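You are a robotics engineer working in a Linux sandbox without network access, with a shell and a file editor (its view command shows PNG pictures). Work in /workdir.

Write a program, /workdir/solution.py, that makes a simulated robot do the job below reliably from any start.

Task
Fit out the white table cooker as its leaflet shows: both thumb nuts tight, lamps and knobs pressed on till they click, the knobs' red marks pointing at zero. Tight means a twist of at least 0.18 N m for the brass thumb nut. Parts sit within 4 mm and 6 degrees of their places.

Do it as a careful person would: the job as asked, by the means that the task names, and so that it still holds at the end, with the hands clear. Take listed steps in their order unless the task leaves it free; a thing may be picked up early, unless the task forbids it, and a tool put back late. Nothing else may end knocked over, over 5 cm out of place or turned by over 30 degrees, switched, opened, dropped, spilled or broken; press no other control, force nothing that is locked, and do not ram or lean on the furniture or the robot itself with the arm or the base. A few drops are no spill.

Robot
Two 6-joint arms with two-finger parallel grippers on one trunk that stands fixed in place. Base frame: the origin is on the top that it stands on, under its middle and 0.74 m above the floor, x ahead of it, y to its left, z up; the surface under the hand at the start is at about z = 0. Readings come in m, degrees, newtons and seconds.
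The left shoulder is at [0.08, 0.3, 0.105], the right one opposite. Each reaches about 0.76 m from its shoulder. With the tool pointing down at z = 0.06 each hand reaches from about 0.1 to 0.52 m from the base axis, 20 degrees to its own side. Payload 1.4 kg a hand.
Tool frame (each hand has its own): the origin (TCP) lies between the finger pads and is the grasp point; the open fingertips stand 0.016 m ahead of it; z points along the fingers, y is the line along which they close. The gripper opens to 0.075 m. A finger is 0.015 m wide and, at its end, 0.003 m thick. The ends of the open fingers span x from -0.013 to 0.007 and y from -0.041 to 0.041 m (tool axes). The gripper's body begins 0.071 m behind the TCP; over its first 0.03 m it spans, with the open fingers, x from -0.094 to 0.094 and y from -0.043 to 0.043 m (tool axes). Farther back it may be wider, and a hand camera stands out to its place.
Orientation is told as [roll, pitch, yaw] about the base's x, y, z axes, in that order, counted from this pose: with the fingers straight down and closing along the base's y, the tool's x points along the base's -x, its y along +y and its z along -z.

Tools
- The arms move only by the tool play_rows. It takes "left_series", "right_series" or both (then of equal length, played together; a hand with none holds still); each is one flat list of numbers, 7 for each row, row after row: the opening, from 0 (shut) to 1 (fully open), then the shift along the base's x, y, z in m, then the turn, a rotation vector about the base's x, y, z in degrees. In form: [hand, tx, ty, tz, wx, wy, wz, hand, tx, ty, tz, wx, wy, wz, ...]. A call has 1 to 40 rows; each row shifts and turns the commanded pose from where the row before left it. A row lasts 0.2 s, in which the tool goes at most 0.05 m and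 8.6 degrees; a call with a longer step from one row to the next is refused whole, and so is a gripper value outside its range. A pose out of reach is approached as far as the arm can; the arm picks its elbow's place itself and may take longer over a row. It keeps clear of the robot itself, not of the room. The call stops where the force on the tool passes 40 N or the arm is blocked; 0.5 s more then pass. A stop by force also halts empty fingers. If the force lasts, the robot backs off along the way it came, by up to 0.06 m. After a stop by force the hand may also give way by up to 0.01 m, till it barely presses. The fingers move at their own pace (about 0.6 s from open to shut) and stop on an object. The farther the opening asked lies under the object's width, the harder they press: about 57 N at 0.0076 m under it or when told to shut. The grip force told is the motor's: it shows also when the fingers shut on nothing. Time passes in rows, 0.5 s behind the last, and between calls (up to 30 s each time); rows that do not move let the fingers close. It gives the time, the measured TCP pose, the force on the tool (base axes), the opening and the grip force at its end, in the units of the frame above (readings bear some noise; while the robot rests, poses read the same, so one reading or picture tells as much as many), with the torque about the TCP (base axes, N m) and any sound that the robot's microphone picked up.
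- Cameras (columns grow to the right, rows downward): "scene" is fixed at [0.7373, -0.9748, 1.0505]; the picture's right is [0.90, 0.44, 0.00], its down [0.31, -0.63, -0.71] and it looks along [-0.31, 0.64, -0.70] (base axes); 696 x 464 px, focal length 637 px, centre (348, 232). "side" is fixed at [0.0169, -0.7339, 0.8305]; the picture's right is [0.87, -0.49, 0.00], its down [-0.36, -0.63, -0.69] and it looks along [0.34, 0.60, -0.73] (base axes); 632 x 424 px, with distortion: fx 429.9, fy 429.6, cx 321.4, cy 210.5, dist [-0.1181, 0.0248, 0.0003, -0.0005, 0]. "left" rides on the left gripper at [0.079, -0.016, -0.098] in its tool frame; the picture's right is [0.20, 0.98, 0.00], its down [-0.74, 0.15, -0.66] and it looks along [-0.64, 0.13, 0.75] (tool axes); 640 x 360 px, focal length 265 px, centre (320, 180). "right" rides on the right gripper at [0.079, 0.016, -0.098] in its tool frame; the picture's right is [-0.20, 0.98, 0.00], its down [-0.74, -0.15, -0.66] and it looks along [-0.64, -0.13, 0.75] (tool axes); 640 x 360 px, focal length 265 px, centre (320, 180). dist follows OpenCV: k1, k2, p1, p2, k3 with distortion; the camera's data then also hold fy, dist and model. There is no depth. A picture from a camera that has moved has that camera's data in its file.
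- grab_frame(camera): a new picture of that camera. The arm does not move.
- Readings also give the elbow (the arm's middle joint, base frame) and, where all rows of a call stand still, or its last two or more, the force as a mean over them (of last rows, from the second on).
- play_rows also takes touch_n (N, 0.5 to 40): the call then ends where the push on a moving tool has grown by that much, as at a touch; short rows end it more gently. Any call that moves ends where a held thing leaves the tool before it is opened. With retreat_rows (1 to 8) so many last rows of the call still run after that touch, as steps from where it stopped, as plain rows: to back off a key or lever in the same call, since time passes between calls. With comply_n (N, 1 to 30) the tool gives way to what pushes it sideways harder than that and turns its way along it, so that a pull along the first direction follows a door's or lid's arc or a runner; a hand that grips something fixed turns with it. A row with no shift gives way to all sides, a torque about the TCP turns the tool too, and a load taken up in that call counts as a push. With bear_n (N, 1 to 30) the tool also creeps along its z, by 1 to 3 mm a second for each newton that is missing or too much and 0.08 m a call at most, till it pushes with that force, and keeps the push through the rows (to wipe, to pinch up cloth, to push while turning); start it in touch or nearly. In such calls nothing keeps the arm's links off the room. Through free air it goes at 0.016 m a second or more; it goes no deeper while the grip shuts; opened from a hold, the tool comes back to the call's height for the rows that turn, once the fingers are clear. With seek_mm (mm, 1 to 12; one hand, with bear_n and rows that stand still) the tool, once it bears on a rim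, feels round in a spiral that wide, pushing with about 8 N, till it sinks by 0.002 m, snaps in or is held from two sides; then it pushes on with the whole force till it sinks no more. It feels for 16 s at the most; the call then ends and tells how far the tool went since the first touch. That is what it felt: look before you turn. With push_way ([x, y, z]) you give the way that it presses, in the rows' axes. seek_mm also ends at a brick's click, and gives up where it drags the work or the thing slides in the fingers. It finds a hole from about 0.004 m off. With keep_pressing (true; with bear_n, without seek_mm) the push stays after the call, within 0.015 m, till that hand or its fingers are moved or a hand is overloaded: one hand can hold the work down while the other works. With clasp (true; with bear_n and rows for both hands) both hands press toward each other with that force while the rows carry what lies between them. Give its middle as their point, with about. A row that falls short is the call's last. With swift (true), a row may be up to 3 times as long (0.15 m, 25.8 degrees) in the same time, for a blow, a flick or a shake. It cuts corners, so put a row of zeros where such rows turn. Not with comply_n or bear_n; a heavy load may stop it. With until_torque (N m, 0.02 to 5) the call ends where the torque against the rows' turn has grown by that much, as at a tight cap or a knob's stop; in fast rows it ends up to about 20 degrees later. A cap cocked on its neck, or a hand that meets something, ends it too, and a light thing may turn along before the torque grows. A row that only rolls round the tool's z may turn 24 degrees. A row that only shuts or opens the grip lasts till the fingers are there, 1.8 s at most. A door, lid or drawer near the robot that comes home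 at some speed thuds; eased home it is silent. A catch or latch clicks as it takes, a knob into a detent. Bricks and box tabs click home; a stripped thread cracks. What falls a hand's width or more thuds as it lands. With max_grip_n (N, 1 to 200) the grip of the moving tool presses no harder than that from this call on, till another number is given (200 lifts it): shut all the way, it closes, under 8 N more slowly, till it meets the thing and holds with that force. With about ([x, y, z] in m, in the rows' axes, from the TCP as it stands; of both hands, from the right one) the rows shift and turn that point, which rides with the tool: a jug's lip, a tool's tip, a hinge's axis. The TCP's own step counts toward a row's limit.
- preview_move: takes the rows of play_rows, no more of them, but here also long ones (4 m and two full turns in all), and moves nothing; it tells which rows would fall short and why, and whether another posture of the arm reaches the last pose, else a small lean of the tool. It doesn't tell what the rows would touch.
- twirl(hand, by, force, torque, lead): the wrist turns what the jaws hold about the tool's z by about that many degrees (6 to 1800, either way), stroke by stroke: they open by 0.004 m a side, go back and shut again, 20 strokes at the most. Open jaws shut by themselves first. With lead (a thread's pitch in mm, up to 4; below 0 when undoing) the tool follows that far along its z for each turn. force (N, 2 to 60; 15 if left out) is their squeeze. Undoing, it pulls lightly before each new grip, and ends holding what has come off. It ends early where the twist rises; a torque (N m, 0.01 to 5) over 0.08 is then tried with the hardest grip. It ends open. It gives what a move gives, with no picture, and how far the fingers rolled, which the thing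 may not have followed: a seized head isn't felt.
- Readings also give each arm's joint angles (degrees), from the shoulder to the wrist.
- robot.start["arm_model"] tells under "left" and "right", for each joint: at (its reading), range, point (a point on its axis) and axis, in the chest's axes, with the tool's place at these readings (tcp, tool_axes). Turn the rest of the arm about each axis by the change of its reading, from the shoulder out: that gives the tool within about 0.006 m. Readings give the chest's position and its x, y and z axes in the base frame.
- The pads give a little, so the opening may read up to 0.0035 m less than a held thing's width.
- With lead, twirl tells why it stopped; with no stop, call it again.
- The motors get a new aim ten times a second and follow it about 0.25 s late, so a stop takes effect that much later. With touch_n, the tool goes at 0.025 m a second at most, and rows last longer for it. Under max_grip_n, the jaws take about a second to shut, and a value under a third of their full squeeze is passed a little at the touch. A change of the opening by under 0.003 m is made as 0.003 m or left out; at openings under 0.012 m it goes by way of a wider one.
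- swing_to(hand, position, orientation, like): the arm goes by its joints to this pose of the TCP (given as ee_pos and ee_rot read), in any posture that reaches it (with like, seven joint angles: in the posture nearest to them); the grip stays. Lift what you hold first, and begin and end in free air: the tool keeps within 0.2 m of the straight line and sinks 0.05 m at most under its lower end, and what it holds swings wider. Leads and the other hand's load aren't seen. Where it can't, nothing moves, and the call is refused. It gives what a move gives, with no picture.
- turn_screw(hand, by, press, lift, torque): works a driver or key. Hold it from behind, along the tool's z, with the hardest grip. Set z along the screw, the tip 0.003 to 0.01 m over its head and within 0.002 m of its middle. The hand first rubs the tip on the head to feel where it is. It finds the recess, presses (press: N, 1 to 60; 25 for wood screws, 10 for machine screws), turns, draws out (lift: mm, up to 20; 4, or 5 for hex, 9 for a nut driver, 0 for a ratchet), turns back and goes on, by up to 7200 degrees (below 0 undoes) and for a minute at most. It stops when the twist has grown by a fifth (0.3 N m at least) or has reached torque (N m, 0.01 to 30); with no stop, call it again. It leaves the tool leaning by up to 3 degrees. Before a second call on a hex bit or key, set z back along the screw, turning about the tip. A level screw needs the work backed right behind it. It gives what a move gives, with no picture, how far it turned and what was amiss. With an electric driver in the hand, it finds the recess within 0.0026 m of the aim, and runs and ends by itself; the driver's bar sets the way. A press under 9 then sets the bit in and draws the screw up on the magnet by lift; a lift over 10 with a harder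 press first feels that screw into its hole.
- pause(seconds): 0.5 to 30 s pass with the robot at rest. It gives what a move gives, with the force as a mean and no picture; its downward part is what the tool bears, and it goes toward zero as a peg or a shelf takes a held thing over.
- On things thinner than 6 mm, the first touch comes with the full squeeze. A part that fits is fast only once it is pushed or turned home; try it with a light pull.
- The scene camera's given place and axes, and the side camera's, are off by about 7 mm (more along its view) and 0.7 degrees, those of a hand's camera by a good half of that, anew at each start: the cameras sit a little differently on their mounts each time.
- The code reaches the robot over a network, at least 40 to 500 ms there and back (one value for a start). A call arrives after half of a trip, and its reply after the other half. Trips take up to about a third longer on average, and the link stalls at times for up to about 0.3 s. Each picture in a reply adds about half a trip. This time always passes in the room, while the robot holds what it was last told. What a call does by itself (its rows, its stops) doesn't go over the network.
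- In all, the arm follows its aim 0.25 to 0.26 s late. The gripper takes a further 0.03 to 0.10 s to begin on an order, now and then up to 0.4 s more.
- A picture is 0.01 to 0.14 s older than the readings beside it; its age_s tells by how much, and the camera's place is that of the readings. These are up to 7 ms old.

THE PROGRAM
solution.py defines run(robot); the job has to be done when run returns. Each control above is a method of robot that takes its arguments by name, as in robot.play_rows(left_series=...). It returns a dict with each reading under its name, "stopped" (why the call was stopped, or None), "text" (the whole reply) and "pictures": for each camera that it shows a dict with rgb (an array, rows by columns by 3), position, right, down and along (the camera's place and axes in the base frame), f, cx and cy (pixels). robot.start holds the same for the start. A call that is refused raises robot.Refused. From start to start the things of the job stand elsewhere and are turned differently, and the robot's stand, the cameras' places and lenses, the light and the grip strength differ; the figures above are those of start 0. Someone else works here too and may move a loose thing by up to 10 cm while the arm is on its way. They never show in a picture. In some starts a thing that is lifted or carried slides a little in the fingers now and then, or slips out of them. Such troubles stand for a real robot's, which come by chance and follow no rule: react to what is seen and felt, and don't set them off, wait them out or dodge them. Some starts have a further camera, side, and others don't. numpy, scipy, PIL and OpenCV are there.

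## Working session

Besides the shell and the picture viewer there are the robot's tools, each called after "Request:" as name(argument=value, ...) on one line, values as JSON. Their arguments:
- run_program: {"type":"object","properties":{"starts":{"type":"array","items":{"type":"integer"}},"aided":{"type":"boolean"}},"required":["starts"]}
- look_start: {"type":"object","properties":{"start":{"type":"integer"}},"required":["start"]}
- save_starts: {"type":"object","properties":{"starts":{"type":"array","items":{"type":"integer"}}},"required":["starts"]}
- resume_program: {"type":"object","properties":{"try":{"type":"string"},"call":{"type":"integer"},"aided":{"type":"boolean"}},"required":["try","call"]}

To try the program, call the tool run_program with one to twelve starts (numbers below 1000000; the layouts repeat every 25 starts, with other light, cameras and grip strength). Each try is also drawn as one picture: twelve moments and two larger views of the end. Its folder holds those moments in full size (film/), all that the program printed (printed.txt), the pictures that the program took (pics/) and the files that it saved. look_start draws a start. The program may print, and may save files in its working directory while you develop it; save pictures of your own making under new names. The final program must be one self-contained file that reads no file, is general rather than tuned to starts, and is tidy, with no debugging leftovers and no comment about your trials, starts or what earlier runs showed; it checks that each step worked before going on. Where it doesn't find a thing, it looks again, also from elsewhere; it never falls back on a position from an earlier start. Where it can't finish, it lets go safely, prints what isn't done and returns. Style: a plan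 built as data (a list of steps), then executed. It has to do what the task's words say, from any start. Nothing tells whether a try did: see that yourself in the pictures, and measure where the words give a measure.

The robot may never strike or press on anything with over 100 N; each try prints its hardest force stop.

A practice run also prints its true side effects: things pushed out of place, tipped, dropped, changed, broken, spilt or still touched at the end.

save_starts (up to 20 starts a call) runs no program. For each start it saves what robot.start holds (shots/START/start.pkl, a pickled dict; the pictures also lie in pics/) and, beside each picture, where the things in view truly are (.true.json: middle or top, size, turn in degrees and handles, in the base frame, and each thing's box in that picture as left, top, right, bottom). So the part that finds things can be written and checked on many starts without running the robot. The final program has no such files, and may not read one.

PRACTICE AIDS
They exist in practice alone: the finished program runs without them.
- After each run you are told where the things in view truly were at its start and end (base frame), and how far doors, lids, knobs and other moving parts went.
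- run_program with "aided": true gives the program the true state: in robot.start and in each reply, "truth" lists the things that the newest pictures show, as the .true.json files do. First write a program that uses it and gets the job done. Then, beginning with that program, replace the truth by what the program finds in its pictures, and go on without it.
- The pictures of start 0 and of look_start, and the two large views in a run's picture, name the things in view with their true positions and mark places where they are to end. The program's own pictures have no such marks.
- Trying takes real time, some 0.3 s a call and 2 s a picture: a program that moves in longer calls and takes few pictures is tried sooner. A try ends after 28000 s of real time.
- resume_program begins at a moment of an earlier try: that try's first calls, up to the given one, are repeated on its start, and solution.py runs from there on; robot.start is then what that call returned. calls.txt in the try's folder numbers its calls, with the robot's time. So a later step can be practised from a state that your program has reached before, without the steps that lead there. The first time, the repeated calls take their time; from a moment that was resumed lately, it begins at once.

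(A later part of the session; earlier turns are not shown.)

```bash
cd /workdir; cat src/g_hand.py src/h_survey.py
```

```text
# ------------------------------------------------------------------------------------------------
# Moving a hand
# ------------------------------------------------------------------------------------------------

class Trouble(Exception):
    """Something did not go as planned; what is known has been updated, and the step may be tried again."""


def gripper_points():
    """Points of the fingertips and of the rest of the hand; the last column tells with which finger they move."""
    tips, rest = [], []
    for z in (16, 13, 10, 7, 3, -1, -5, -10, -15, -20, -27, -34, -42, -50, -58, -66):
        front, back, thick, thin = (np.interp(-z, -FINGER[:, 0], FINGER[:, k]) for k in range(1, 5))
        for x in np.linspace(back, front, int((front - back) / (3.8 if z > -22 else 9)) + 2):
            for s, y in itertools.product((1, -1), (0, np.interp(x, (back, front), (thin, thick)) + 0.3)):
                (tips if z > -22 else rest).append((x, s * y, z, s))
    rest += [(x, y, -69, 0) for x in np.linspace(-94, 24, 12) for y in np.linspace(-44, 44, 9)]
    rest += [(79 + x, y, -98 + z, 0) for x in (-15, 0, 15) for y in (-31, -16, 0, 16, 31) for z in (-14, 14)]
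    rest += [(-44 + 50 * math.cos(a), 50 * math.sin(a), z, 0) for a in np.arange(12) * 30 * DEG for z in (-100, -170)]
    return np.array(tips) * [MM, MM, MM, 1], np.array(rest) * [MM, MM, MM, 1]


TIP_POINTS, BODY_POINTS = gripper_points()


def headroom(points, tools, widths, terrain, layer):
    """For each tool frame, the least height of these points of the hand above a layer of the terrain."""
    X = points[:, :3] @ np.swapaxes(tools[:, :3, :3], 1, 2) + tools[:, None, :3, 3]
    X += points[:, 3:] * (tools[:, :3, 1] * np.reshape(widths, (-1, 1)) / 2)[:, None]
    return (X[..., 2] - layer[terrain.cell(X)]).min(1)


class Hand:
    """Drives one arm in its joints, making up for their friction and their steady errors."""

    FRICTION = np.array([0.24, 0.62, 0.45, 0.36, 0.40, 0.38]) * DEG
    SPRINGS = np.array([80.0, 80, 80, 10, 10, 10])
    FULL_WIDTH = 75 * MM
    FARTHEST = 0.45

    def __init__(self, robot, name):
        self.robot, self.name, self.side = robot, name, 1 if name == "left" else -1
        mount = inv(self.read_pose(robot.start)) @ camera_frame(robot.start["pictures"][name])
        self.arm, self.snaps = Arm([0.06, 0.3 * self.side, 0.105], mount), 0
        self.note(robot.start)
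        self.sent, self.bias, self.way = self.q.copy(), np.zeros(6), np.zeros(6)
        self.opening, self.adrift = 1.0, True
        self.held = self.in_hand = self.as_gripped = self.held_width = None
        self.parked = False
        if TRACE: self.log = []

    def read_pose(self, reply):
        R = Rotation.from_euler("xyz", reply[self.name + "_ee_rot"], degrees=True).as_matrix()
        return frame(R @ DOWN, reply[self.name + "_ee_pos"])

    def note(self, reply):
        self.reply = reply
        self.q = self.arm.solve(self.read_pose(reply))
        self.width = reply[self.name + "_grip_width"]
        self.torque = reply[self.name + "_moment"][2]
        self.snaps += str(reply.get("heard")).count("snap") - str(reply.get("heard")).count("pop")
        if TRACE and reply.get("heard"): trace("HEARD", reply["heard"])

    @property
    def tool(self):
        return self.arm.tool(self.q, self.way)

    def view(self):
        picture = self.robot.grab_frame(camera=self.name)["pictures"][self.name]
        return View(self.arm, picture, self.way, self.width)

    def lose_track(self):
        """After a stop, the commanded pose is only known to be near the measured one."""
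        self.sent, self.adrift = self.q + self.bias, True

    def regain_track(self):
        """In free air: commands the present pose outright, so that the commanded pose is known again."""
        T = self.arm.chain(self.q + self.bias)[0]
        angles = Rotation.from_matrix(T[:3, :3] @ DOWN).as_euler("xyz", degrees=True)
        try:
            self.sent = self.q + self.bias
            self.note(self.robot.swing_to(hand=self.name, position=T[:3, 3].tolist(), orientation=angles.tolist(),
                                          like=list(self.reply[self.name + "_joint angles"])))
        except self.robot.Refused:
            pass
        self.adrift = False

    def play(self, aims, **options):
        """Plays a row for each aim of the motors, and more where a step is too long."""
        aims = np.clip(aims, JOINT_LOW - 1.5 * DEG, JOINT_HIGH + 1.5 * DEG)
        frames = self.arm.chain(np.array([self.sent, *aims]))[0]
        rows = []
        for step in map(gap, frames[1:], frames):
            parts = int(max(norm(step[:3]) / 0.048, norm(step[3:]) / (8.3 * DEG))) + 1
            rows += [[self.opening, *step[:3] / parts, *step[3:] / DEG / parts]] * parts
        if not np.isfinite(rows).all():
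            raise Trouble("a pose is out of reach")
        self.parked = False
        for first in range(0, len(rows), 40):
            try:
                self.note(self.robot.play_rows(**{self.name + "_series": np.ravel(rows[first:first + 40]).tolist()},
                                               **options))
                stopped = self.reply["stopped"]
            except self.robot.Refused as refusal:
                stopped = str(refusal)
            if stopped:
                self.lose_track()
                raise Trouble(f"the {self.name} arm was stopped: {stopped}")
        self.sent = aims[-1]

    def load(self, q, force, point=None, torque=np.zeros(3)):
        """How far the aims must lead the joints for the tool to exert a force at one of its points, and a torque."""
        return np.r_[force, torque] @ self.arm.jacobian(q, point) / self.SPRINGS

    def weight(self, q):
        if not self.held or not self.held.kind.mass:
            return 0
        return self.load(q, 9.81 * self.held.kind.mass * EZ, apply(self.in_hand, self.held.kind.shape.middle))

    @property
    def idle(self):
        """The aims under which the joints stay where they are and the tool presses on nothing."""
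        return self.q + self.bias + self.weight(self.q)

    def follow(self, path, pace=1.0, last=0.1, heed=1.2 * DEG, bear=0.0):
        """Runs along postures, easing in and out and bearing down by some newtons.

        It learns from where it ends, unless a joint misses by more than heed, which is put down to a touch.
        """
        path = np.array([self.q, *path])
        frames = self.arm.chain(path)[0]
        steps = np.array(list(map(gap, frames[1:], frames))) if np.isfinite(path).all() else None
        if steps is None:
            raise Trouble("a pose is out of reach")
        sizes = np.maximum(np.linalg.norm(steps[:, :3], axis=1) / 0.036, np.linalg.norm(steps[:, 3:], axis=1) / 0.11)
        length = np.r_[0, np.cumsum(sizes + 1e-6)]
        marks, step = [length[-1]], last
        while marks[-1] > 0:
            marks.append(marks[-1] - step)
            step = min(pace, step + 0.25, 0.25 + 0.5 * marks[-1])
        aims, trailing = [], self.q
        for mark in marks[-2::-1]:
            q = np.array([np.interp(mark, length, column) for column in path.T])
            trailing = trailing.clip(q - 0.1 * DEG, q + 0.1 * DEG)
            sense = (q - trailing) / (0.1 * DEG)
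            self.way = np.where(np.abs(sense) > 0.9, np.sign(sense), self.way)
            aims.append(q + sense * self.FRICTION + self.bias + self.weight(q) + self.load(q, -bear * EZ))
        self.play(aims)
        miss = path[-1] - self.q
        if TRACE: self.log.append((path[-1].copy(), miss.copy(), self.bias.copy(), sense.copy(), heed, last, path[-1] - path[0]))
        if np.abs(miss).max() < heed:
            self.bias = self.bias + miss - 0.65 * miss.clip(-0.35 * DEG, 0.35 * DEG)
        if np.abs(self.bias).max() > 2.5 * DEG:
            if TRACE: trace("BIAS RESET", self.bias / DEG)
            self.bias = np.zeros(6)
            self.lose_track()

    def line(self, start, end, count=8):
        """Postures along a straight line of the tool, without its start."""
        step = gap(end, start)
        return self.arm.posture(np.array([moved(start, step * (k + 1) / count) for k in range(count)]), self.way)

    def rise(self, start, height):
        """Postures straight up from a tool frame, as far as the joints allow."""
        path = self.line(start, shift(z=height) @ start)
        return path[:np.argmin(np.r_[room_in_joints(path) > 0.5 * DEG, False])]

    def clearance(self, tools, terrain, width=None):
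        """Least height of the hand, and of what it holds, above the terrain with its margins."""
        width = width or max(self.width, self.opening * self.FULL_WIDTH)
        room = headroom(np.vstack([TIP_POINTS[::3], BODY_POINTS]), tools, width, terrain, terrain.cruise)
        if not self.held:
            return room
        X = apply(self.in_hand, np.vstack([self.held.kind.skin[0], self.held.kind.shape.points[::8]]))
        return np.minimum(room, headroom(np.c_[X, X[:, 0] * 0], tools, width, terrain, terrain.wide))

    def arch(self, start, end, terrain, margin):
        """Postures from one to another, with the shoulder leaning back as far as it takes to pass over things."""
        share = np.r_[0, np.linspace(0, 1, 12 + int(np.abs(end - start).max() / (4 * DEG))), 1]
        path = start + (end - start) * share[:, None]
        if self.held:
            tools = self.arm.tool(path)
            chord = tools[0, 0, 3] + (tools[-1, 0, 3] - tools[0, 0, 3]) * share
            tools[:, 0, 3] = np.minimum(tools[:, 0, 3], np.maximum(chord, self.FARTHEST))
            drawn_in = self.arm.posture(tools)
            path = np.where((room_in_joints(drawn_in) > 0)[:, None], drawn_in, path)
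        for _ in range(12):
            tools = self.arm.tool(path)
            short = (margin - self.clearance(tools, terrain))[1:-1].clip(0, 0.03)
            if short.max() < 2 * MM:
                return path
            lever = np.linalg.norm(tools[1:-1, :2, 3] - self.arm.shoulder[:2], axis=1)
            back = ndimage.maximum_filter1d(short / np.maximum(lever, 0.2), 5)
            path[1:-1, 1] -= np.maximum(back, ndimage.uniform_filter1d(back, 7))
        return None

    def travel(self, goal, terrain, drop=0.0, margin=12 * MM, **options):
        """Goes up clear of things, over them, and straight down by drop to a tool frame."""
        here = self.tool
        low = margin - self.clearance(here[None], terrain)[0]
        if self.adrift:
            if low > 0:
                self.follow(self.rise(here, low + 5 * MM))
            self.regain_track()
            here, low = self.tool, 0
        up = self.rise(here, low + 3 * MM) if low > 0 else np.zeros((0, 6))
        end = self.arm.posture(goal, self.way)
        drop = max(drop, margin + 3 * MM - self.clearance(goal[None], terrain)[0])
        down = np.vstack([self.rise(goal, drop)[::-1], end]) if drop > 0 else end[None]
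        start = up[-1] if len(up) else self.q
        over = self.arch(start, down[0], terrain, margin)
        if over is None:
            halves = [self.arch(a, b, terrain, margin) for a, b in ((start, self.ready()), (self.ready(), down[0]))]
            if any(half is None for half in halves):
                raise Trouble("there is no free way for the arm")
            over = np.vstack(halves)
        self.follow(np.vstack([up, over, down]), heed=math.inf, **options)

    def move(self, goal, **options):
        self.follow(self.line(self.tool, goal), **options)

    def lift(self, height):
        """Goes straight up, out of touch with things."""
        path = self.rise(self.tool, height)
        if len(path):
            self.follow(path, last=0.25, heed=0)

    def park(self, terrain):
        if not self.parked:
            self.travel(self.arm.tool(self.ready(20)), terrain, last=0.3)
            self.parked = True

    def ready(self, heading=0.0):
        return np.array([heading * self.side, 8, 0, -10, 0, 0]) * DEG

    def set_opening(self, width, **options):
        self.opening = float(np.clip(width / self.FULL_WIDTH, 0, 1))
        self.play([self.sent], **options)

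    def push(self, force, rocking=0.0):
        """Builds up a downward force on the fingertips, and then lets a sideways one go twice round."""
        aim = self.idle + self.load(self.q, -force * EZ, FINGERTIP * EZ)
        ways = [rot(EZ * angle * DEG) @ EX for angle in range(0, 720, 30)] if rocking else []
        self.play([self.sent + (aim - self.sent) * share for share in (1 / 3, 2 / 3, 1)]
                  + [aim + self.load(self.q, rocking * way, FINGERTIP * EZ) for way in ways] + [aim])

    def twist(self, torque):
        """Twists what the fingers hold clockwise with a torque, and tells by how much the wrist followed."""
        before = self.q[5]
        aim = self.idle + self.load(self.q, np.zeros(3), torque=-torque * EZ)
        aim[5] -= self.FRICTION[5]
        self.play([aim, aim])
        return before - self.q[5]

    def lean_for(self, drop, point):
        """The turn of the shoulder alone that lowers a point of the tool by so much."""
        return np.eye(6)[1] * drop / -self.arm.slopes(self.q, self.way, point)[2, 1]

    def poise(self, tool, point, height):
        """Comes down from above to where the shoulder alone would lower the tool by height to a frame."""
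        poised = self.arm.tool(self.arm.posture(tool, self.way) - self.lean_for(height, point), self.way)
        top = shift(z=15 * MM) @ poised
        up = self.rise(self.tool, top[2, 3] - self.tool[2, 3]) if top[2, 3] > self.tool[2, 3] + 8 * MM else []
        self.follow([*up, *self.line(top, poised)])

    def ease_off(self, point, height):
        """Raises a point of the tool by the shoulder alone, so that the other joints stay as they are."""
        aim = self.idle - self.lean_for(height, point)
        aim[1] -= self.FRICTION[1]
        self.play([aim, aim])
        self.way[1] = -1

    def dab(self, tool, point, past, yaw_matters):
        """From just above a tool frame: shakes the wrist into line, then lowers the tool past it by the shoulder.

        The dying shake leaves the wrist's joints at their aims, where friction would stop them short.
        """
        miss = np.r_[apply(tool, point) - apply(self.tool, point), gap(tool, self.tool)[3:]]
        weights = 1 / np.array([0.1 * MM, 0.1 * MM, 0.1 * MM, 2 * DEG, 2 * DEG, (0.2 if yaw_matters else 2) * DEG])
        wrist, shoulder = np.array([0, 0, 0, 1, 1, 1]), np.eye(6)[1]
        slopes = self.arm.slopes(self.q, self.way, point) * (wrist + shoulder)
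        turns = np.linalg.lstsq(slopes * weights[:, None], miss * weights, rcond=None)[0]
        lined_up, lean = self.idle + turns * wrist, turns * shoulder + self.lean_for(past, point)
        self.play([lined_up + wrist * angle * DEG for angle in (1.3, -1.0, 0.75, -0.55, 0.35, -0.15)]
                  + [lined_up + shoulder * self.FRICTION + lean * share for share in (0.45, 0.75, 1)])
        self.way = self.way * (1 - wrist - shoulder) + shoulder

    def viewpoints(self, points, count, terrain, taken=(), nearest=0.13, margin=25 * MM, variety=0.0):
        """Tool frames from which these points are best told apart in depth, given the views already taken."""
        rng = np.random.default_rng(len(taken) + count)
        n, mount = 2500, self.arm.mount
        tools = np.tile(np.eye(4), (n, 1, 1))
        tools[:, :3, :3] = (Rotation.from_rotvec(rng.normal(0, 0.3, (n, 3)) * [1, 1, 0]).as_matrix()
                            @ about_axis(2, rng.uniform(-math.pi, math.pi, n)) @ DOWN)
        sight = unit(np.c_[rng.uniform(-0.4, 0.4, n), rng.uniform(-0.35, -0.1, n), np.ones(n)])
        seen = apply(mount, sight * rng.uniform(nearest, nearest + 0.1, (n, 1)))
        tools[:, :3, 3] = points[rng.integers(len(points), size=n)] - np.einsum("nij,nj->ni", tools[:, :3, :3], seen)
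        tools = tools[room_in_joints(self.arm.posture(tools)) > 3 * DEG][:500]
        tools = tools[self.clearance(tools, terrain, self.FULL_WIDTH) > margin][:250]
        cameras = np.array([view.frame for view in taken] + list(tools @ mount)).reshape(-1, 4, 4)
        sight = points - cameras[:, None, :3, 3]
        local = sight @ cameras[:, :3, :3]
        u, v = (local[..., k] / np.maximum(local[..., 2], 1e-3) for k in (0, 1))
        shown = (np.abs(u) < 1.05) & (v > -0.55) & (v < np.where(np.abs(u) < 0.75, 0.08, 0.5))
        rays = unit(sight)
        for back in (8, 16, 28, 45):
            X = points - rays * back * MM
            shown &= X[..., 2] > terrain.height(X)
        weight = shown * np.abs(rays[..., 2]) / np.maximum(np.sum(sight ** 2, -1), nearest ** 2) ** 1.5 * 0.2 ** 3
        gain = weight[..., None, None] * (np.eye(3) - rays[..., :, None] * rays[..., None, :])
        known, gain = gain[:len(taken)].sum(0) + 0.08 * np.eye(3), gain[len(taken):]
        postures, chosen = self.arm.posture(tools), []
        for _ in range(min(count, len(tools))):
            before = np.array([self.q] + [view.q for view in taken] + list(postures[chosen]))
            novelty = np.linalg.norm((postures[:, None] - before) * [0.5, 0.5, 0.5, 1, 2, 0.4], axis=2).min(1)
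            chosen.append(np.argmax(np.log(np.linalg.det(known + gain)).mean(1) + variety * novelty))
            known = known + gain[chosen[-1]]
        chosen.sort(key=lambda k: postures[k, 5] * np.sign(-self.q[5]))
        return list(tools[chosen])


# ------------------------------------------------------------------------------------------------
# Getting to know the arms and the bench
# ------------------------------------------------------------------------------------------------

class Calibration:
    """Learns an arm's errors from its camera's views of the pan and of its own fingers."""

    def __init__(self, arm):
        self.arm, self.sightings, self.mounts = arm, {}, {}

    def balance_on_fingers(self, view):
        core = cv2.erode(view.gripper.astype(np.uint8), disc(10)) > 0
        white = 1 / np.maximum(view.image[core].mean(0), 1)
        self.arm.white = (white / white.mean()).astype(np.float32)

    def balance_on_pan(self, pan):
        floor = apply(pan, grid((0, 0), (0.12, 0.18), 0.01, 8 * MM).reshape(-1, 3))
        seen = np.vstack([view.colours(uv[view.shows(uv)]) for view in self.sightings for uv in [view.project(floor)]])
        self.arm.white = (self.arm.white * COLOUR[PAINT["floor"]] / np.median(seen, 0)).astype(np.float32)

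    def find_pan(self, view, centre):
        """The pan's frame as this view shows it before any calibration, or None."""
        self.balance_on_fingers(view)
        scene, rng = Scene(view, []), np.random.default_rng(0)
        firmness = stiffness(15 * MM, 4 * DEG)
        best = None
        for attempt in range(30):
            if attempt % 10 == 0:
                guess = guess_pose(PAN, EZ, centre, 0.12, [scene], None, rng, 0.35, 5 * MM, True)[1]
            start = moved(guess, rng.normal(0, 1, 6) * np.repeat([5 * MM, 1.5 * DEG], 3) * (attempt % 10 > 0))
            fit = Fit(PAN.shape, start, [view], firmness, (16, 12, 8, 5, 3, 2, 2))
            if fit.count > 150 and (best is None or fit.support > best.support):
                best = fit
            if best and best.support > 0.72:
                break
        if TRACE: trace("find_pan", attempt, best and (round(best.support, 2), round(best.count), best.pose[:3, 3]))
        return best.pose if best and best.support > 0.6 else None

    def add(self, view, pan, seen_at=None):
        """Takes in a view if it shows enough of the pan; seen_at is where the pan was found in it."""
        view.refresh()
        slopes = self.arm.camera_slopes(view.q, view.way)[1]
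        doubt = slopes @ self.arm.doubt @ slopes.T + np.linalg.inv(stiffness(0.5 * MM, 0.15 * DEG))
        blur = view.focal * (math.sqrt(np.trace(doubt[:3, :3])) / 0.15 + math.sqrt(np.trace(doubt[3:, 3:])))
        guess = np.zeros(6)
        if seen_at is not None:
            guess, blur = gap(pan @ inv(seen_at) @ view.frame, view.frame), 4
        rng = np.random.default_rng(0)
        for attempt in range(20 if blur > 8 else 3):
            reaches = [r for r in (20, 16, 12, 8, 5, 3, 2, 2) if r < max(1.5 * blur, 5.5) + 5 * attempt]
            seen, information, fit = sighting(view, PAN.shape, pan, doubt, reaches, guess)
            if fit.count < 60:
                break
            if fit.support > 0.65:
                self.sightings[view] = view.q, view.way, seen, information
                self.arm.calibrate(self.sightings.values(), self.mounts.values())
                break
            guess = rng.multivariate_normal(np.zeros(6), 0.4 * doubt)
        if TRACE and fit.count > 60 and fit.support < 0.65: print("  sighting", attempt, round(blur), round(fit.count), round(fit.support, 2))

    def add_fingers(self, view):
        """Ties the camera to the fingers, where they stand out against what lies behind them."""
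        view.refresh()
        solids = gripper_solids(self.arm.side, view.width)
        fingers = Shape(solids[1:4] + solids[7:10])
        axes = np.kron(np.eye(2), view.tool[:3, :3])
        doubt = axes @ self.arm.doubt[Arm.MOUNT, Arm.MOUNT] @ axes.T + np.linalg.inv(stiffness(0.3 * MM, 0.1 * DEG))
        seen, information, fit = sighting(view, fingers, view.tool, doubt, (6, 4, 3, 2), around=among([]), masked=False)
        if TRACE > 1: print("  fingers", round(view.width, 3), round(fit.count), round(fit.support, 2), (gap(inv(view.tool) @ seen, self.arm.mount) / ([MM] * 3 + [DEG] * 3)).round(2))
        if fit.support > 0.3:
            self.mounts[view] = inv(view.tool) @ seen, axes.T @ information @ axes / 25

    def finish(self, views, pan):
        self.balance_on_pan(pan)
        for view in views:
            self.add(view, pan)
        for view in list(self.sightings)[:6]:
            self.add_fingers(view)
        self.arm.calibrate(self.sightings.values(), self.mounts.values())
        for view in views:
            view.refresh()


def find_front_edge(views, pan):
    """The bench, from how far beyond the pan its wood reaches."""
    spots = apply(pan, grid((0.35, 0), (0.2, 0.45), 4 * MM))
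    woody = np.zeros(len(spots))
    for view in views:
        uv = view.project(spots)
        shown = view.shows(uv) & (np.abs((spots - pan[:3, 3]) @ pan[:3, 1]) > 0.21)
        woody += np.sum(shown * np.sign(tones(view.colours(uv))[..., 1] - 0.2), 1)
    guess = shift(spots[np.cumsum(woody).argmax(), spots.shape[1] // 2, 0], pan[1, 3])
    firmness = stiffness([20 * MM, 0.1 * MM, 0.1 * MM], [0.01 * DEG, 0.01 * DEG, 3 * DEG])
    return Fit(BENCH.shape, guess, views, firmness, (24, 16, 8, 4, 3), among([Thing(PAN, pan)])).pose


def find_board(kind, views, things, centre):
    """A board's frame near a place, from where the wood gets lighter across its outline; or None."""
    long, wide, top = kind.shape.solids[0].high.max(0)
    span, step = 40, 2 * MM
    spots = grid(centre, np.array([long, wide]) + (span + 12) * step, step, top)
    slopes = []
    for view in views:
        uv = view.project(spots)
        tone = tones(view.colours(uv))
        woody = ndimage.minimum_filter(view.shows(uv) & (tone[..., 1] > 0.15), 3)
        slopes.append(np.stack(np.gradient(tone[..., 0]), -1).clip(-0.1, 0.1) * woody[..., None])
    slope = np.sum(slopes, 0) / (np.count_nonzero(slopes, 0) + 1)
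    along = np.linspace(-1, 1, 50)
    outline = np.vstack([np.c_[np.roll([along * 0 + s, along], k, 0).T * [long, wide], np.tile(-s * np.eye(2)[k], (50, 1))]
                         for k in (0, 1) for s in (1, -1)])
    guesses = []
    for yaw in np.arange(-10, 10.1, 0.5) * DEG:
        R = about_axis(2, yaw)[:2, :2]
        cells = np.round(outline[:, :2] @ R.T / step + np.array(slope.shape[:2]) / 2 - span).astype(int).clip(0)
        score = sum(slope[i:i + 2 * span, j:j + 2 * span] @ inward for (i, j), inward in
                    zip(np.minimum(cells, np.array(slope.shape[:2]) - 2 * span), outline[:, 2:] @ R.T))
        at = centre[:2] + (np.array(np.unravel_index(score.argmax(), score.shape)) - span) * step
        guesses.append((score.max(), shift(*at) @ turn(EZ, yaw)))
    guess = max(guesses, key=lambda g: g[0])[1]
    firmness = stiffness([3 * MM, 3 * MM, 0.1 * MM], [0.02 * DEG, 0.02 * DEG, DEG])
    fit = Fit(kind.shape, guess, views, firmness, (6, 4, 3, 2), among(things))
    if TRACE: trace("board", kind.name, round(fit.support, 2), guess[:3, 3], fit.pose[:3, 3], round(yaw_of(fit.pose) / DEG, 1))
    return fit.pose if fit.support > 0.3 else None
```

```bash
cd /workdir; cat src/i_plan.py src/j_job.py
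```

```text
# ------------------------------------------------------------------------------------------------
# The plan, and choosing how to hold a thing
# ------------------------------------------------------------------------------------------------

class Slot:
    """A part's place in the pan's frame, in millimetres.

    engage is how far above that place the part meets what guides it, and play how far off it may be there.
    slack is how far above its place it may be let go; travel how much farther it is then screwed or pressed down.
    host is the slot whose part has the hole or the shaft that this one goes on.
    """

    def __init__(self, name, kind, at, engage, play, slack=0, travel=0, host=None):
        self.name, self.kind, self.host, self.place = name, kind, host, shift(*np.array(at) * MM)
        self.engage, self.play, self.slack, self.travel = engage * MM, play * MM, slack * MM, travel * MM


def both_sides(name, kind, at, z, hosts=(None, None), **numbers):
    return [Slot(f"{word} {name}", kind, (at[0], side * at[1], z), host=host, **numbers)
            for word, side, host in zip(("right", "left"), (-1, 1), hosts)]


SPRING_SLOTS = [Slot(f"spring {k + 1}", SPRING, (*at, 8), 10.5, 1.5, slack=4) for k, at in enumerate(PEGS_AT)]
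BLOCK_SLOTS = [Slot("capacitor", CAPACITOR, (*CAPACITOR_AT, 8), 6, 1.1, slack=2),
               Slot("terminal block", TERMINAL, (*TERMINAL_AT, 8), 6, 1.1, slack=2)]
REGULATOR_SLOTS = both_sides("regulator", REGULATOR, REGULATOR_AT, 8, engage=6, play=1.1, slack=2)
ELEMENT_SLOTS = both_sides("element", ELEMENT, ELEMENT_AT, 28, engage=11, play=2)
PANEL_SLOT = Slot("control panel", PANEL, (STUD_AT[0], 0, 36.2), 17, 1)
NUT_SLOTS = both_sides("thumb nut", NUT, STUD_AT, 44.5, engage=8.5, play=1, travel=5.3)
LAMP_SLOTS = [Slot(f"{paint} lamp", LAMPS[paint], (STUD_AT[0], y, 24), 15.2, 1.8, slack=6, travel=1.8, host=PANEL_SLOT)
              for paint, y in (("orange", -LAMP_AT), ("red", LAMP_AT))]
KNOB_SLOTS = both_sides("knob", KNOB, REGULATOR_AT, 44, REGULATOR_SLOTS, engage=10.5, play=1, travel=2)
INNER_SLOTS = SPRING_SLOTS + BLOCK_SLOTS + REGULATOR_SLOTS

# Each step names a method of Job and the slots that it works on, in the order of the leaflet.
PLAN = [
    *(("fit", slot) for slot in INNER_SLOTS),
    ("review", *INNER_SLOTS),
    *(("fit", slot) for slot in ELEMENT_SLOTS + [PANEL_SLOT]),
    *((action, slot) for slot in NUT_SLOTS for action in ("fit", "tighten")),
    *((action, slot) for slot in LAMP_SLOTS for action in ("fit", "press")),
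    *((action, slot) for slot in KNOB_SLOTS for action in ("fit", "press", "point")),
    ("review", *BLOCK_SLOTS, *ELEMENT_SLOTS, *LAMP_SLOTS, *KNOB_SLOTS),
]

PARTS = [slot.kind for action, slot, *_ in PLAN if action == "fit"]

HOVER = 30 * MM
GAPS = (4.5 * MM, 2.2 * MM)
STEEPEST = 52 * DEG


def tilt_of(tools):
    return np.arccos(-tools[..., 2, 2].clip(-1, 1))


def backed(tool, distance):
    """The tool frame drawn back as nearly straight up as the plane of its pads allows."""
    return shift(*distance * unit(EZ - tool[:3, 1] * tool[2, 1])) @ tool


def fingers_down(tip, tilts):
    """Tool frames with the fingertips at a point: for each tilt, two clockwise turns in small steps."""
    return np.array([[shift(*tip) @ turn(EZ, -angle * DEG) @ turn(EY, tilt * DEG) @ frame(DOWN) @ shift(z=-FINGERTIP)
                      for angle in range(0, 720, 5)] for tilt in tilts])


def longest_run(flags):
    """The indices of the longest unbroken row of true flags."""
    labels = ndimage.label(flags)[0]
    return np.flatnonzero(labels == np.bincount(labels, flags).argmax()) if flags.any() else []


def next_offset(misses, play):
    """Where a part is likeliest to go in, counted from where its place is seen, given where it did not."""
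    offsets = grid((0, 0), (6 * MM, 6 * MM), 0.25 * MM)
    belief = (1 + np.sum((offsets / max(MM, 0.7 * play)) ** 2, -1) / 3) ** -2.5
    for age, miss in enumerate(misses[::-1]):
        belief *= 1 - 0.8 * 0.98 ** age * np.exp(-np.sum(((offsets - miss)[..., :2] / play) ** 2, -1) ** 2)
    return offsets.reshape(-1, 3)[ndimage.gaussian_filter(belief, 3 * play / MM, mode="constant").argmax()]


def rate(hand, tools, widths, terrain, gap=GAPS[1], hover=HOVER):
    """How well a hand can come down to each tool frame and work its fingers there: 1.5 at best, -9 if not at all."""
    shape, quality = tools.shape[:-2], np.full(tools.shape[:-2], -9.0).ravel()
    tools, widths = tools.reshape(-1, 4, 4), np.broadcast_to(widths, shape).ravel()
    usable = np.flatnonzero((tilt_of(tools) < STEEPEST) & (np.abs(tools[:, 2, 1]) < 0.45)
                            & (hand.side * tools[:, 1, 3] > -0.27))
    for k in np.array_split(usable, len(usable) // 2000 + 1):
        room = np.minimum(*(room_in_joints(hand.arm.posture(shift(z=z) @ tools[k])) for z in (0, hover)))
        k, room = k[room > 0.5 * DEG], room[room > 0.5 * DEG]
        tips = np.minimum(*(headroom(TIP_POINTS, tools[k], widths[k] + g, terrain, terrain.near) for g in (0, 2 * gap)))
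        k, room, tips = k[tips > 0], room[tips > 0], tips[tips > 0]
        body, cramped = (headroom(points, tools[k], widths[k] + 2 * gap, terrain, terrain.wide)
                         for points in (BODY_POINTS, TIP_POINTS[::3]))
        quality[k] = np.where(body > 0, 1.5 - 0.45 * (tilt_of(tools[k]) / (45 * DEG)) ** 2
                              - 0.6 * (1 - room / (10 * DEG)).clip(0) - 0.25 * (2.5 - tips / MM).clip(0)
                              - 0.1 * (5 - body / MM).clip(0) - 0.05 * (-cramped / MM).clip(0, 6), -9)
    return quality.reshape(shape)


class Planner:
    """Weighs the ways of bringing one thing to its place: at once, or by putting it down and taking it anew."""

    GOOD = 0.35

    def __init__(self, hands, slot, goal, terrain):
        self.hands, self.slot, self.kind, self.terrain = hands, slot, slot.kind, terrain
        self.endings = list(itertools.product(sorted({0, slot.slack}), slot.kind.same))
        self.goals = np.array([shift(z=early) @ goal @ same for early, same in self.endings])
        self.firm = -0.04 * (self.kind.depths.max() - self.kind.depths) / MM
        self.rng = np.random.default_rng(0)
        self.at_goal = {hand: self.rate_goals(hand, self.kind.grasps, self.kind.widths).max(0) + self.firm
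                        for hand in hands}
        self.enough = min(0.2, max(quality.max() for quality in self.at_goal.values()) - 0.5)

    def rate_goals(self, hand, grasps, widths):
        """Quality for each of the goal frames and each grasp."""
        quality = rate(hand, self.goals[:, None] @ grasps, widths, self.terrain, hover=self.slot.engage + 20 * MM)
        return quality - np.array([[0.2 * (early > 0)] for early, _ in self.endings])

    def free_spots(self):
        """The roomiest places on the bench, the boards, the pan's floor and the panel."""
        top = self.terrain.top
        level = (self.terrain.near - cv2.erode(top, np.ones((3, 3), np.uint8)) < 0.3 * MM) & (top > -MM)
        room = cv2.distanceTransform((level & ((top < 10 * MM) | (np.abs(top - 39.2 * MM) < MM))).astype(np.uint8),
                                     cv2.DIST_L2, 3) * MM
        spots = grid((0.28, self.goals[0, 1, 3] * 0.1), (0.17, 0.44), 4 * MM).reshape(-1, 3)
        spots[:, 2] = self.terrain.height(spots)
        room, chosen = room[self.terrain.cell(spots)].clip(0, self.kind.shape.reach + 0.04), []
        while room.max() > self.kind.shape.reach * 0.9 + 3 * MM and len(chosen) < 24:
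            chosen.append(np.r_[spots[room.argmax()], room.max()])
            room[np.linalg.norm(spots - chosen[-1][:3], axis=1) < 0.06] = 0
        return np.array(chosen).reshape(-1, 4)

    def ways_to_rest(self, grasps, merit):
        """The best ways of letting go over the origin: grasp index, frame at rest, frame at the release."""
        kind, ways = self.kind, []
        rolls = np.array(turns_about(EZ, 24)) if kind.is_round else np.eye(4)[None]
        for up in kind.rests:
            rests = kind.resting(up) @ (kind.same if kind.spins else kind.same[:, None] @ rolls).reshape(-1, 4, 4)
            if abs(up[2]) > 0.99:
                rests = rests[np.unique(np.round(rests[:, 2, 2]), return_index=True)[1]]
            tools = rests[:, None] @ grasps
            tilt = np.where(np.abs(tools[..., 2, 1]) < 0.15, tilt_of(tools), math.pi)
            score = merit - 0.45 * ((tilt - 15 * DEG).clip(0) / (45 * DEG)) ** 2 + self.rng.uniform(0, 0.1, tilt.shape)
            for i, k in zip(*np.unravel_index(np.argsort(-score, None)[:24], score.shape)):
                corners, middle = apply(rests[i], kind.shape.corners), apply(rests[i], kind.shape.middle)
                ahead = unit(tools[i, k, :3, 2] * [1, 1, 0] + 1e-9)
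                tipping = math.atan2((corners[corners[:, 2] < MM] @ ahead).max(), middle[2])
                lean = np.clip(tilt[i, k] - 28 * DEG, 0, min(0.6 * tipping, 30 * DEG))
                leaning = shift(*middle) @ turn(np.cross(ahead, -EZ), lean) @ shift(*-middle) @ rests[i]
                if tilt[i, k] - lean < STEEPEST:
                    ways.append((k, rests[i], shift(z=-apply(leaning, kind.shape.corners)[:, 2].min()) @ leaning))
        return ways

    def prospects(self, poses):
        """How near a thing at rest in each of these poses is to its place."""
        kind = self.kind
        frames = (poses[:, None] @ kind.same[::3 if kind.spins else 1])[:, :, None]
        rights = np.arccos(-kind.grasps[:, 2, 2].clip(-1, 1)) < 58 * DEG
        value = np.zeros(len(poses))
        for hand in self.hands:
            for bonus, merit in ((1.5, self.at_goal[hand]), (0.2, np.where(rights, 1 + self.firm, -9))):
                tilts = tilt_of(frames @ kind.grasps[merit > self.GOOD]) if (merit > self.GOOD).any() else None
                if tilts is None:
                    continue
                usable = np.flatnonzero(merit > self.GOOD)
                score = merit[usable] - 0.45 * (tilts.min(1) / (45 * DEG)) ** 2 + self.rng.uniform(0, 0.3, len(usable))
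                picked = usable[np.argsort(-score, 1)[:, :16]]
                quality = rate(hand, frames @ kind.grasps[picked][:, None], kind.widths[picked][:, None], self.terrain)
                quality = np.minimum(quality.max(1), merit[picked]).max(1)
                value = np.maximum(value, np.where(quality > self.GOOD, quality + bonus, 0))
        return value

    def stopover(self, hand, grasps, widths, merit):
        """The best way to put the thing down: quality, prospect, grasp index, frames at rest and at the release."""
        ways, spots = self.ways_to_rest(grasps, merit), self.free_spots()
        if not ways or not len(spots):
            return -9, 0, 0, None, None
        index, rests, releases = map(np.array, zip(*ways))
        places = np.array([[shift(*spot[:3]) @ turn(EZ, a * DEG) for a in range(0, 360, 20)] for spot in spots])
        quality = rate(hand, places[:, :, None] @ (releases @ grasps[index]), widths[index], self.terrain, GAPS[0])
        quality = np.minimum(quality - 0.3 * (1 - spots[:, 3, None, None] / spots[0, 3]), merit[index])
        ups = np.round(rests[:, 2, 2])
        picks = []
        for spot, up in itertools.product(range(len(spots)), np.unique(ups)):
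            own = np.where(ups == up, quality[spot], -9)
            picks += [(spot, yaw, own[yaw].argmax()) for yaw in np.argsort(-own.max(1))[:8] if own[yaw].max() > 0]
        if not picks:
            return -9, 0, 0, None, None
        spot, yaw, way = np.array(picks).T
        poses = places[spot, yaw] @ rests[way]
        prospect = self.prospects(poses)
        carried = np.linalg.norm(poses[:, :2, 3] - (self.goals[0, :2, 3] + hand.tool[:2, 3]) / 2, axis=1)
        k = np.argmax(quality[spot, yaw, way] + prospect - 0.5 * carried)
        return (quality[spot[k], yaw[k], way[k]], prospect[k], index[way[k]], poses[k],
                places[spot[k], yaw[k]] @ releases[way[k]])

    def pick(self, pose, shunned=()):
        """The best way to take the thing: score, hand, the tool's frame in the thing's, its width, the finger gap."""
        kind, choices, ratings = self.kind, [], {}
        tools = (pose @ kind.same)[:, None] @ kind.grasps
        for hand in self.hands:
            quality = np.array([rate(hand, tools, kind.widths, self.terrain, gap) - 0.2 * k
                                for k, gap in enumerate(GAPS)])
            for tool in shunned:
                quality -= 0.3 * (np.einsum("skij,ij->sk", tools[..., :3, :3], tool[:3, :3]) > 2.85)
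            ratings[hand], best = quality, quality.max((0, 1)) + self.firm
            both = np.minimum(best, self.at_goal[hand])
            k = np.argmax(both + 0.3 * (best + self.at_goal[hand]))
            choices.append((both[k], hand, k))
        if max(choice[0] for choice in choices) < 0.75:
            for hand in self.hands:
                best = ratings[hand].max((0, 1)) + self.firm
                usable = np.flatnonzero(best > -0.3)
                if len(usable):
                    quality, prospect, k, *_ = self.stopover(hand, kind.grasps[usable], kind.widths[usable], best[usable])
                    choices.append((min(quality, 1.1) - 0.35 + 0.25 * (min(prospect, 2.5) - 2.5), hand, usable[k]))
        score, hand, k = max(choices, key=lambda choice: choice[0])
        gap, same = np.unravel_index(ratings[hand][:, :, k].argmax(), ratings[hand].shape[:2])
        if TRACE: trace("plan", kind.name, ["%.2f %s" % (c[0], c[1].name) for c in choices], "tilt", round(tilt_of(tools[same, k]) / DEG))
        return score, hand, kind.same[same] @ kind.grasps[k], kind.widths[k], GAPS[gap]


# ------------------------------------------------------------------------------------------------
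# Keeping track of the things
# ------------------------------------------------------------------------------------------------

class Bench:
    """The hands, what they know of the things on the bench, and their ways of looking."""

    def __init__(self, robot):
        self.hands = [Hand(robot, name) for name in HANDS[::-1]]
        self.things, self.pan = [], None

    def others(self, thing):
        return [other for other in self.things if other is not thing]

    def loose(self):
        return [thing for thing in self.things if thing.kind in PARTS and not thing.slot]

    def missing(self):
        kinds = list(PARTS)
        for thing in self.things + [hand.held for hand in self.hands if hand.held]:
            if thing.kind in kinds:
                kinds.remove(thing.kind)
        return kinds

    def make_way(self, hand):
        """Parks the other hand, and gives the terrain."""
        terrain = Terrain(self.things)
        for other in self.hands:
            if other is not hand:
                other.park(terrain)
        return terrain

    def survey(self):
        """Finds the pan, calibrates both arms on it, and finds the bench, the boards and the parts."""
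        self.things, self.pan = [], None
        unknown = Terrain([Thing(BENCH, shift(0.65, z=0.06)), Thing(STAND, np.eye(4))])
        for hand in self.hands:
            hand.park(unknown)
        views = {hand: self.calibrate(hand, unknown) for hand in self.hands}
        everything = sum(views.values(), [])
        pan = self.pan.pose
        self.things += [Thing(BENCH, find_front_edge(everything, pan)), Thing(STAND, self.hands[0].arm.base)]
        for hand, kind in zip(self.hands, (RACK, BOARD)):
            pose = find_board(kind, views[hand][-7:], self.things, apply(pan, [-0.03, 0.335 * hand.side, 0]))
            if pose is not None:
                self.things.append(Thing(kind, pose))
        self.things += search(PARTS, everything, self.things, pan[:2, 3] - (0.03, 0), (0.23, 0.56))
        self.things += [Thing(REST, shift(*thing.pose[:2, 3]) @ turn(EZ, yaw_of(thing.pose)))
                        for thing in self.things if thing.kind is PANEL]
        if TRACE: self.views = everything; trace("missing", [k.name for k in self.missing()])

    def calibrate(self, hand, terrain):
        calibration, views = Calibration(hand.arm), []
        for x, y in ((0.33, 0.03), (0.33, 0.12), (0.25, 0.0), (0.42, 0.05), (0.33, -0.08)):
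            centre = np.array([x, y * hand.side, 0])
            area = grid(centre, (0.14, 0.16), 0.04, 0.07).reshape(-1, 3)
            hand.travel(hand.viewpoints(area, 1, terrain, nearest=0.17, margin=0.05)[0], terrain, margin=0.04)
            views.append(hand.view())
            seen = calibration.find_pan(views[-1], centre)
            if seen is not None:
                break
        else:
            raise Trouble("the cooker's pan is not to be found")
        if self.pan is None:
            self.pan = Thing(PAN, shift(*seen[:2, 3]) @ turn(EZ, yaw_of(seen)))
            self.things.append(self.pan)
        pan = self.pan.pose
        calibration.add(views[-1], pan, seen)
        bare = Terrain([Thing(BENCH, shift(0.65)), Thing(STAND, np.eye(4)), self.pan])
        bare.cruise = terrain.cruise
        areas = ((-0.04, 0.05), (0.2, 0.14), 7, 1.2), ((0, 0.36), (0.19, 0.15), 7, 0.0)
        for (x, y), half, count, variety in areas:
            area = grid(pan[:2, 3] + (x, y * hand.side), half, 0.03, 0.02).reshape(-1, 3)
            for k, tool in enumerate(hand.viewpoints(area, count, bare, views, 0.15, 0.03, variety)):
                hand.opening = (0.25, 0.6, 1.0)[k % 3] if y < 0.2 else 0.0
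                hand.travel(tool, terrain, margin=0.025)
                views.append(hand.view())
                calibration.add(views[-1], pan)
        calibration.finish(views, pan)
        hand.park(terrain)
        return views

    def look(self, points, count, nearest=0.11, margin=12 * MM, taken=()):
        """Pictures of some points from several sides, taken by the nearer hand."""
        hand = self.hands[int(points[:, 1].mean() > self.pan.pose[1, 3])]
        terrain, views = self.make_way(hand), []
        for tool in hand.viewpoints(points, count, terrain, taken, nearest, margin):
            hand.travel(tool, terrain, margin=margin, last=0.25)
            views.append(hand.view())
        return views

    def inspect(self, thing):
        """Looks closely at how a loose thing lies; forgets it if it is not there."""
        kind, others = thing.kind, self.others(thing)
        points = apply(thing.pose, kind.feet[::12])
        points[:, 2] = points[:, 2].max() + MM
        scenes = {view: Scene(view, others) for view in self.look(points, 3, max(0.11, kind.shape.reach))}
        found = identify([kind], thing.middle, scenes, others, Terrain(others), np.random.default_rng(0), thing.pose)
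        if TRACE: trace("inspect", kind.name, found and (round(found.support, 2), mmdeg(gap(found.pose, thing.pose)), found.pose[2, :3]), [show(v, [found or thing]) for v in scenes])
        if not found:
            self.lost(thing)
        thing.pose, thing.sure = found.pose, True

    def lost(self, thing):
        """Forgets a thing and looks for it round where it was."""
        self.things = self.others(thing)
        self.rescan(thing.middle[:2], (0.13, 0.13))
        raise Trouble(f"the {thing.kind.name} was not where it had been")

    def rescan(self, centre, half, count=6):
        """Looks over an area anew: checks the loose things known there and searches it for the missing ones."""
        terrain = Terrain(self.things)
        points = grid(centre, half, 0.025).reshape(-1, 3)
        points[:, 2] = terrain.near[terrain.cell(points)] + 8 * MM
        points = points[(points[:, 2] > 0) & (points[:, 2] < 0.08) & (points[:, 0] > 0.1)]
        if not len(points):
            return
        views = self.look(points, count, 0.14, 25 * MM)
        scenes = [Scene(view, [thing for thing in self.things if thing not in self.loose()]) for view in views]
        for thing in self.loose():
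            gain, area = evidence(thing.kind, thing.pose[None], scenes)
            if area[0] > thing.kind.shape.reach ** 2 and gain[0] < 0.3 * area[0]:
                self.things.remove(thing)
        self.things += search(self.missing(), views, self.things, centre, half)
        if TRACE: trace("rescan", centre, "missing", [k.name for k in self.missing()], [show(v, self.loose(), False) for v in views])

    def find(self, kind):
        """The loose things of a kind, after searching the whole bench if none is known."""
        for x, y in itertools.product((0.07, -0.13), (-0.36, 0.36, -0.12, 0.12)):
            if any(thing.kind is kind for thing in self.loose()):
                break
            self.rescan(self.pan.pose[:2, 3] + (x, y), (0.13, 0.17))
        things = [thing for thing in self.loose() if thing.kind is kind]
        if not things:
            raise Trouble(f"no {kind.name} is to be found")
        return things

    def sight_pan(self, view, held=()):
        """The move from where the cooker is believed to stand to where this view shows it."""
        pan = self.pan.pose
        firmness = firm_in(view.frame, pan, 1.2 * MM, 0.3 * DEG)
        around = among(self.others(self.pan) + list(held))
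        fit = Fit(PAN.shape, pan, [view], firmness, (5, 3, 2, 2), around)
        if fit.support < 0.45 and fit.count > 60:
            firmness = firm_at(PAN, pan, [15 * MM, 15 * MM, MM], [0.3 * DEG, 0.3 * DEG, 3 * DEG])
            starts = [shift(*spot) @ pan for spot in grid((0, 0), (8 * MM, 8 * MM), 7.9 * MM).reshape(-1, 3)]
            wider = max((Fit(PAN.shape, start, [view], firmness, (12, 8, 5, 3, 2), around, pan) for start in starts),
                        key=lambda fit: fit.support)
            if TRACE: trace("PAN WIDER sup %.2f -> %.2f" % (fit.support, wider.support), mmdeg(gap(wider.pose, pan)), show(view, [Thing(PAN, wider.pose)]))
            fit = wider if wider.support > max(fit.support + 0.15, 0.5) else fit
        if TRACE: trace("pan sup %.2f n %.0f" % (fit.support, fit.count), mmdeg(gap(fit.pose @ inv(pan) @ view.tool, view.tool)))
        return fit.pose @ inv(pan)
```

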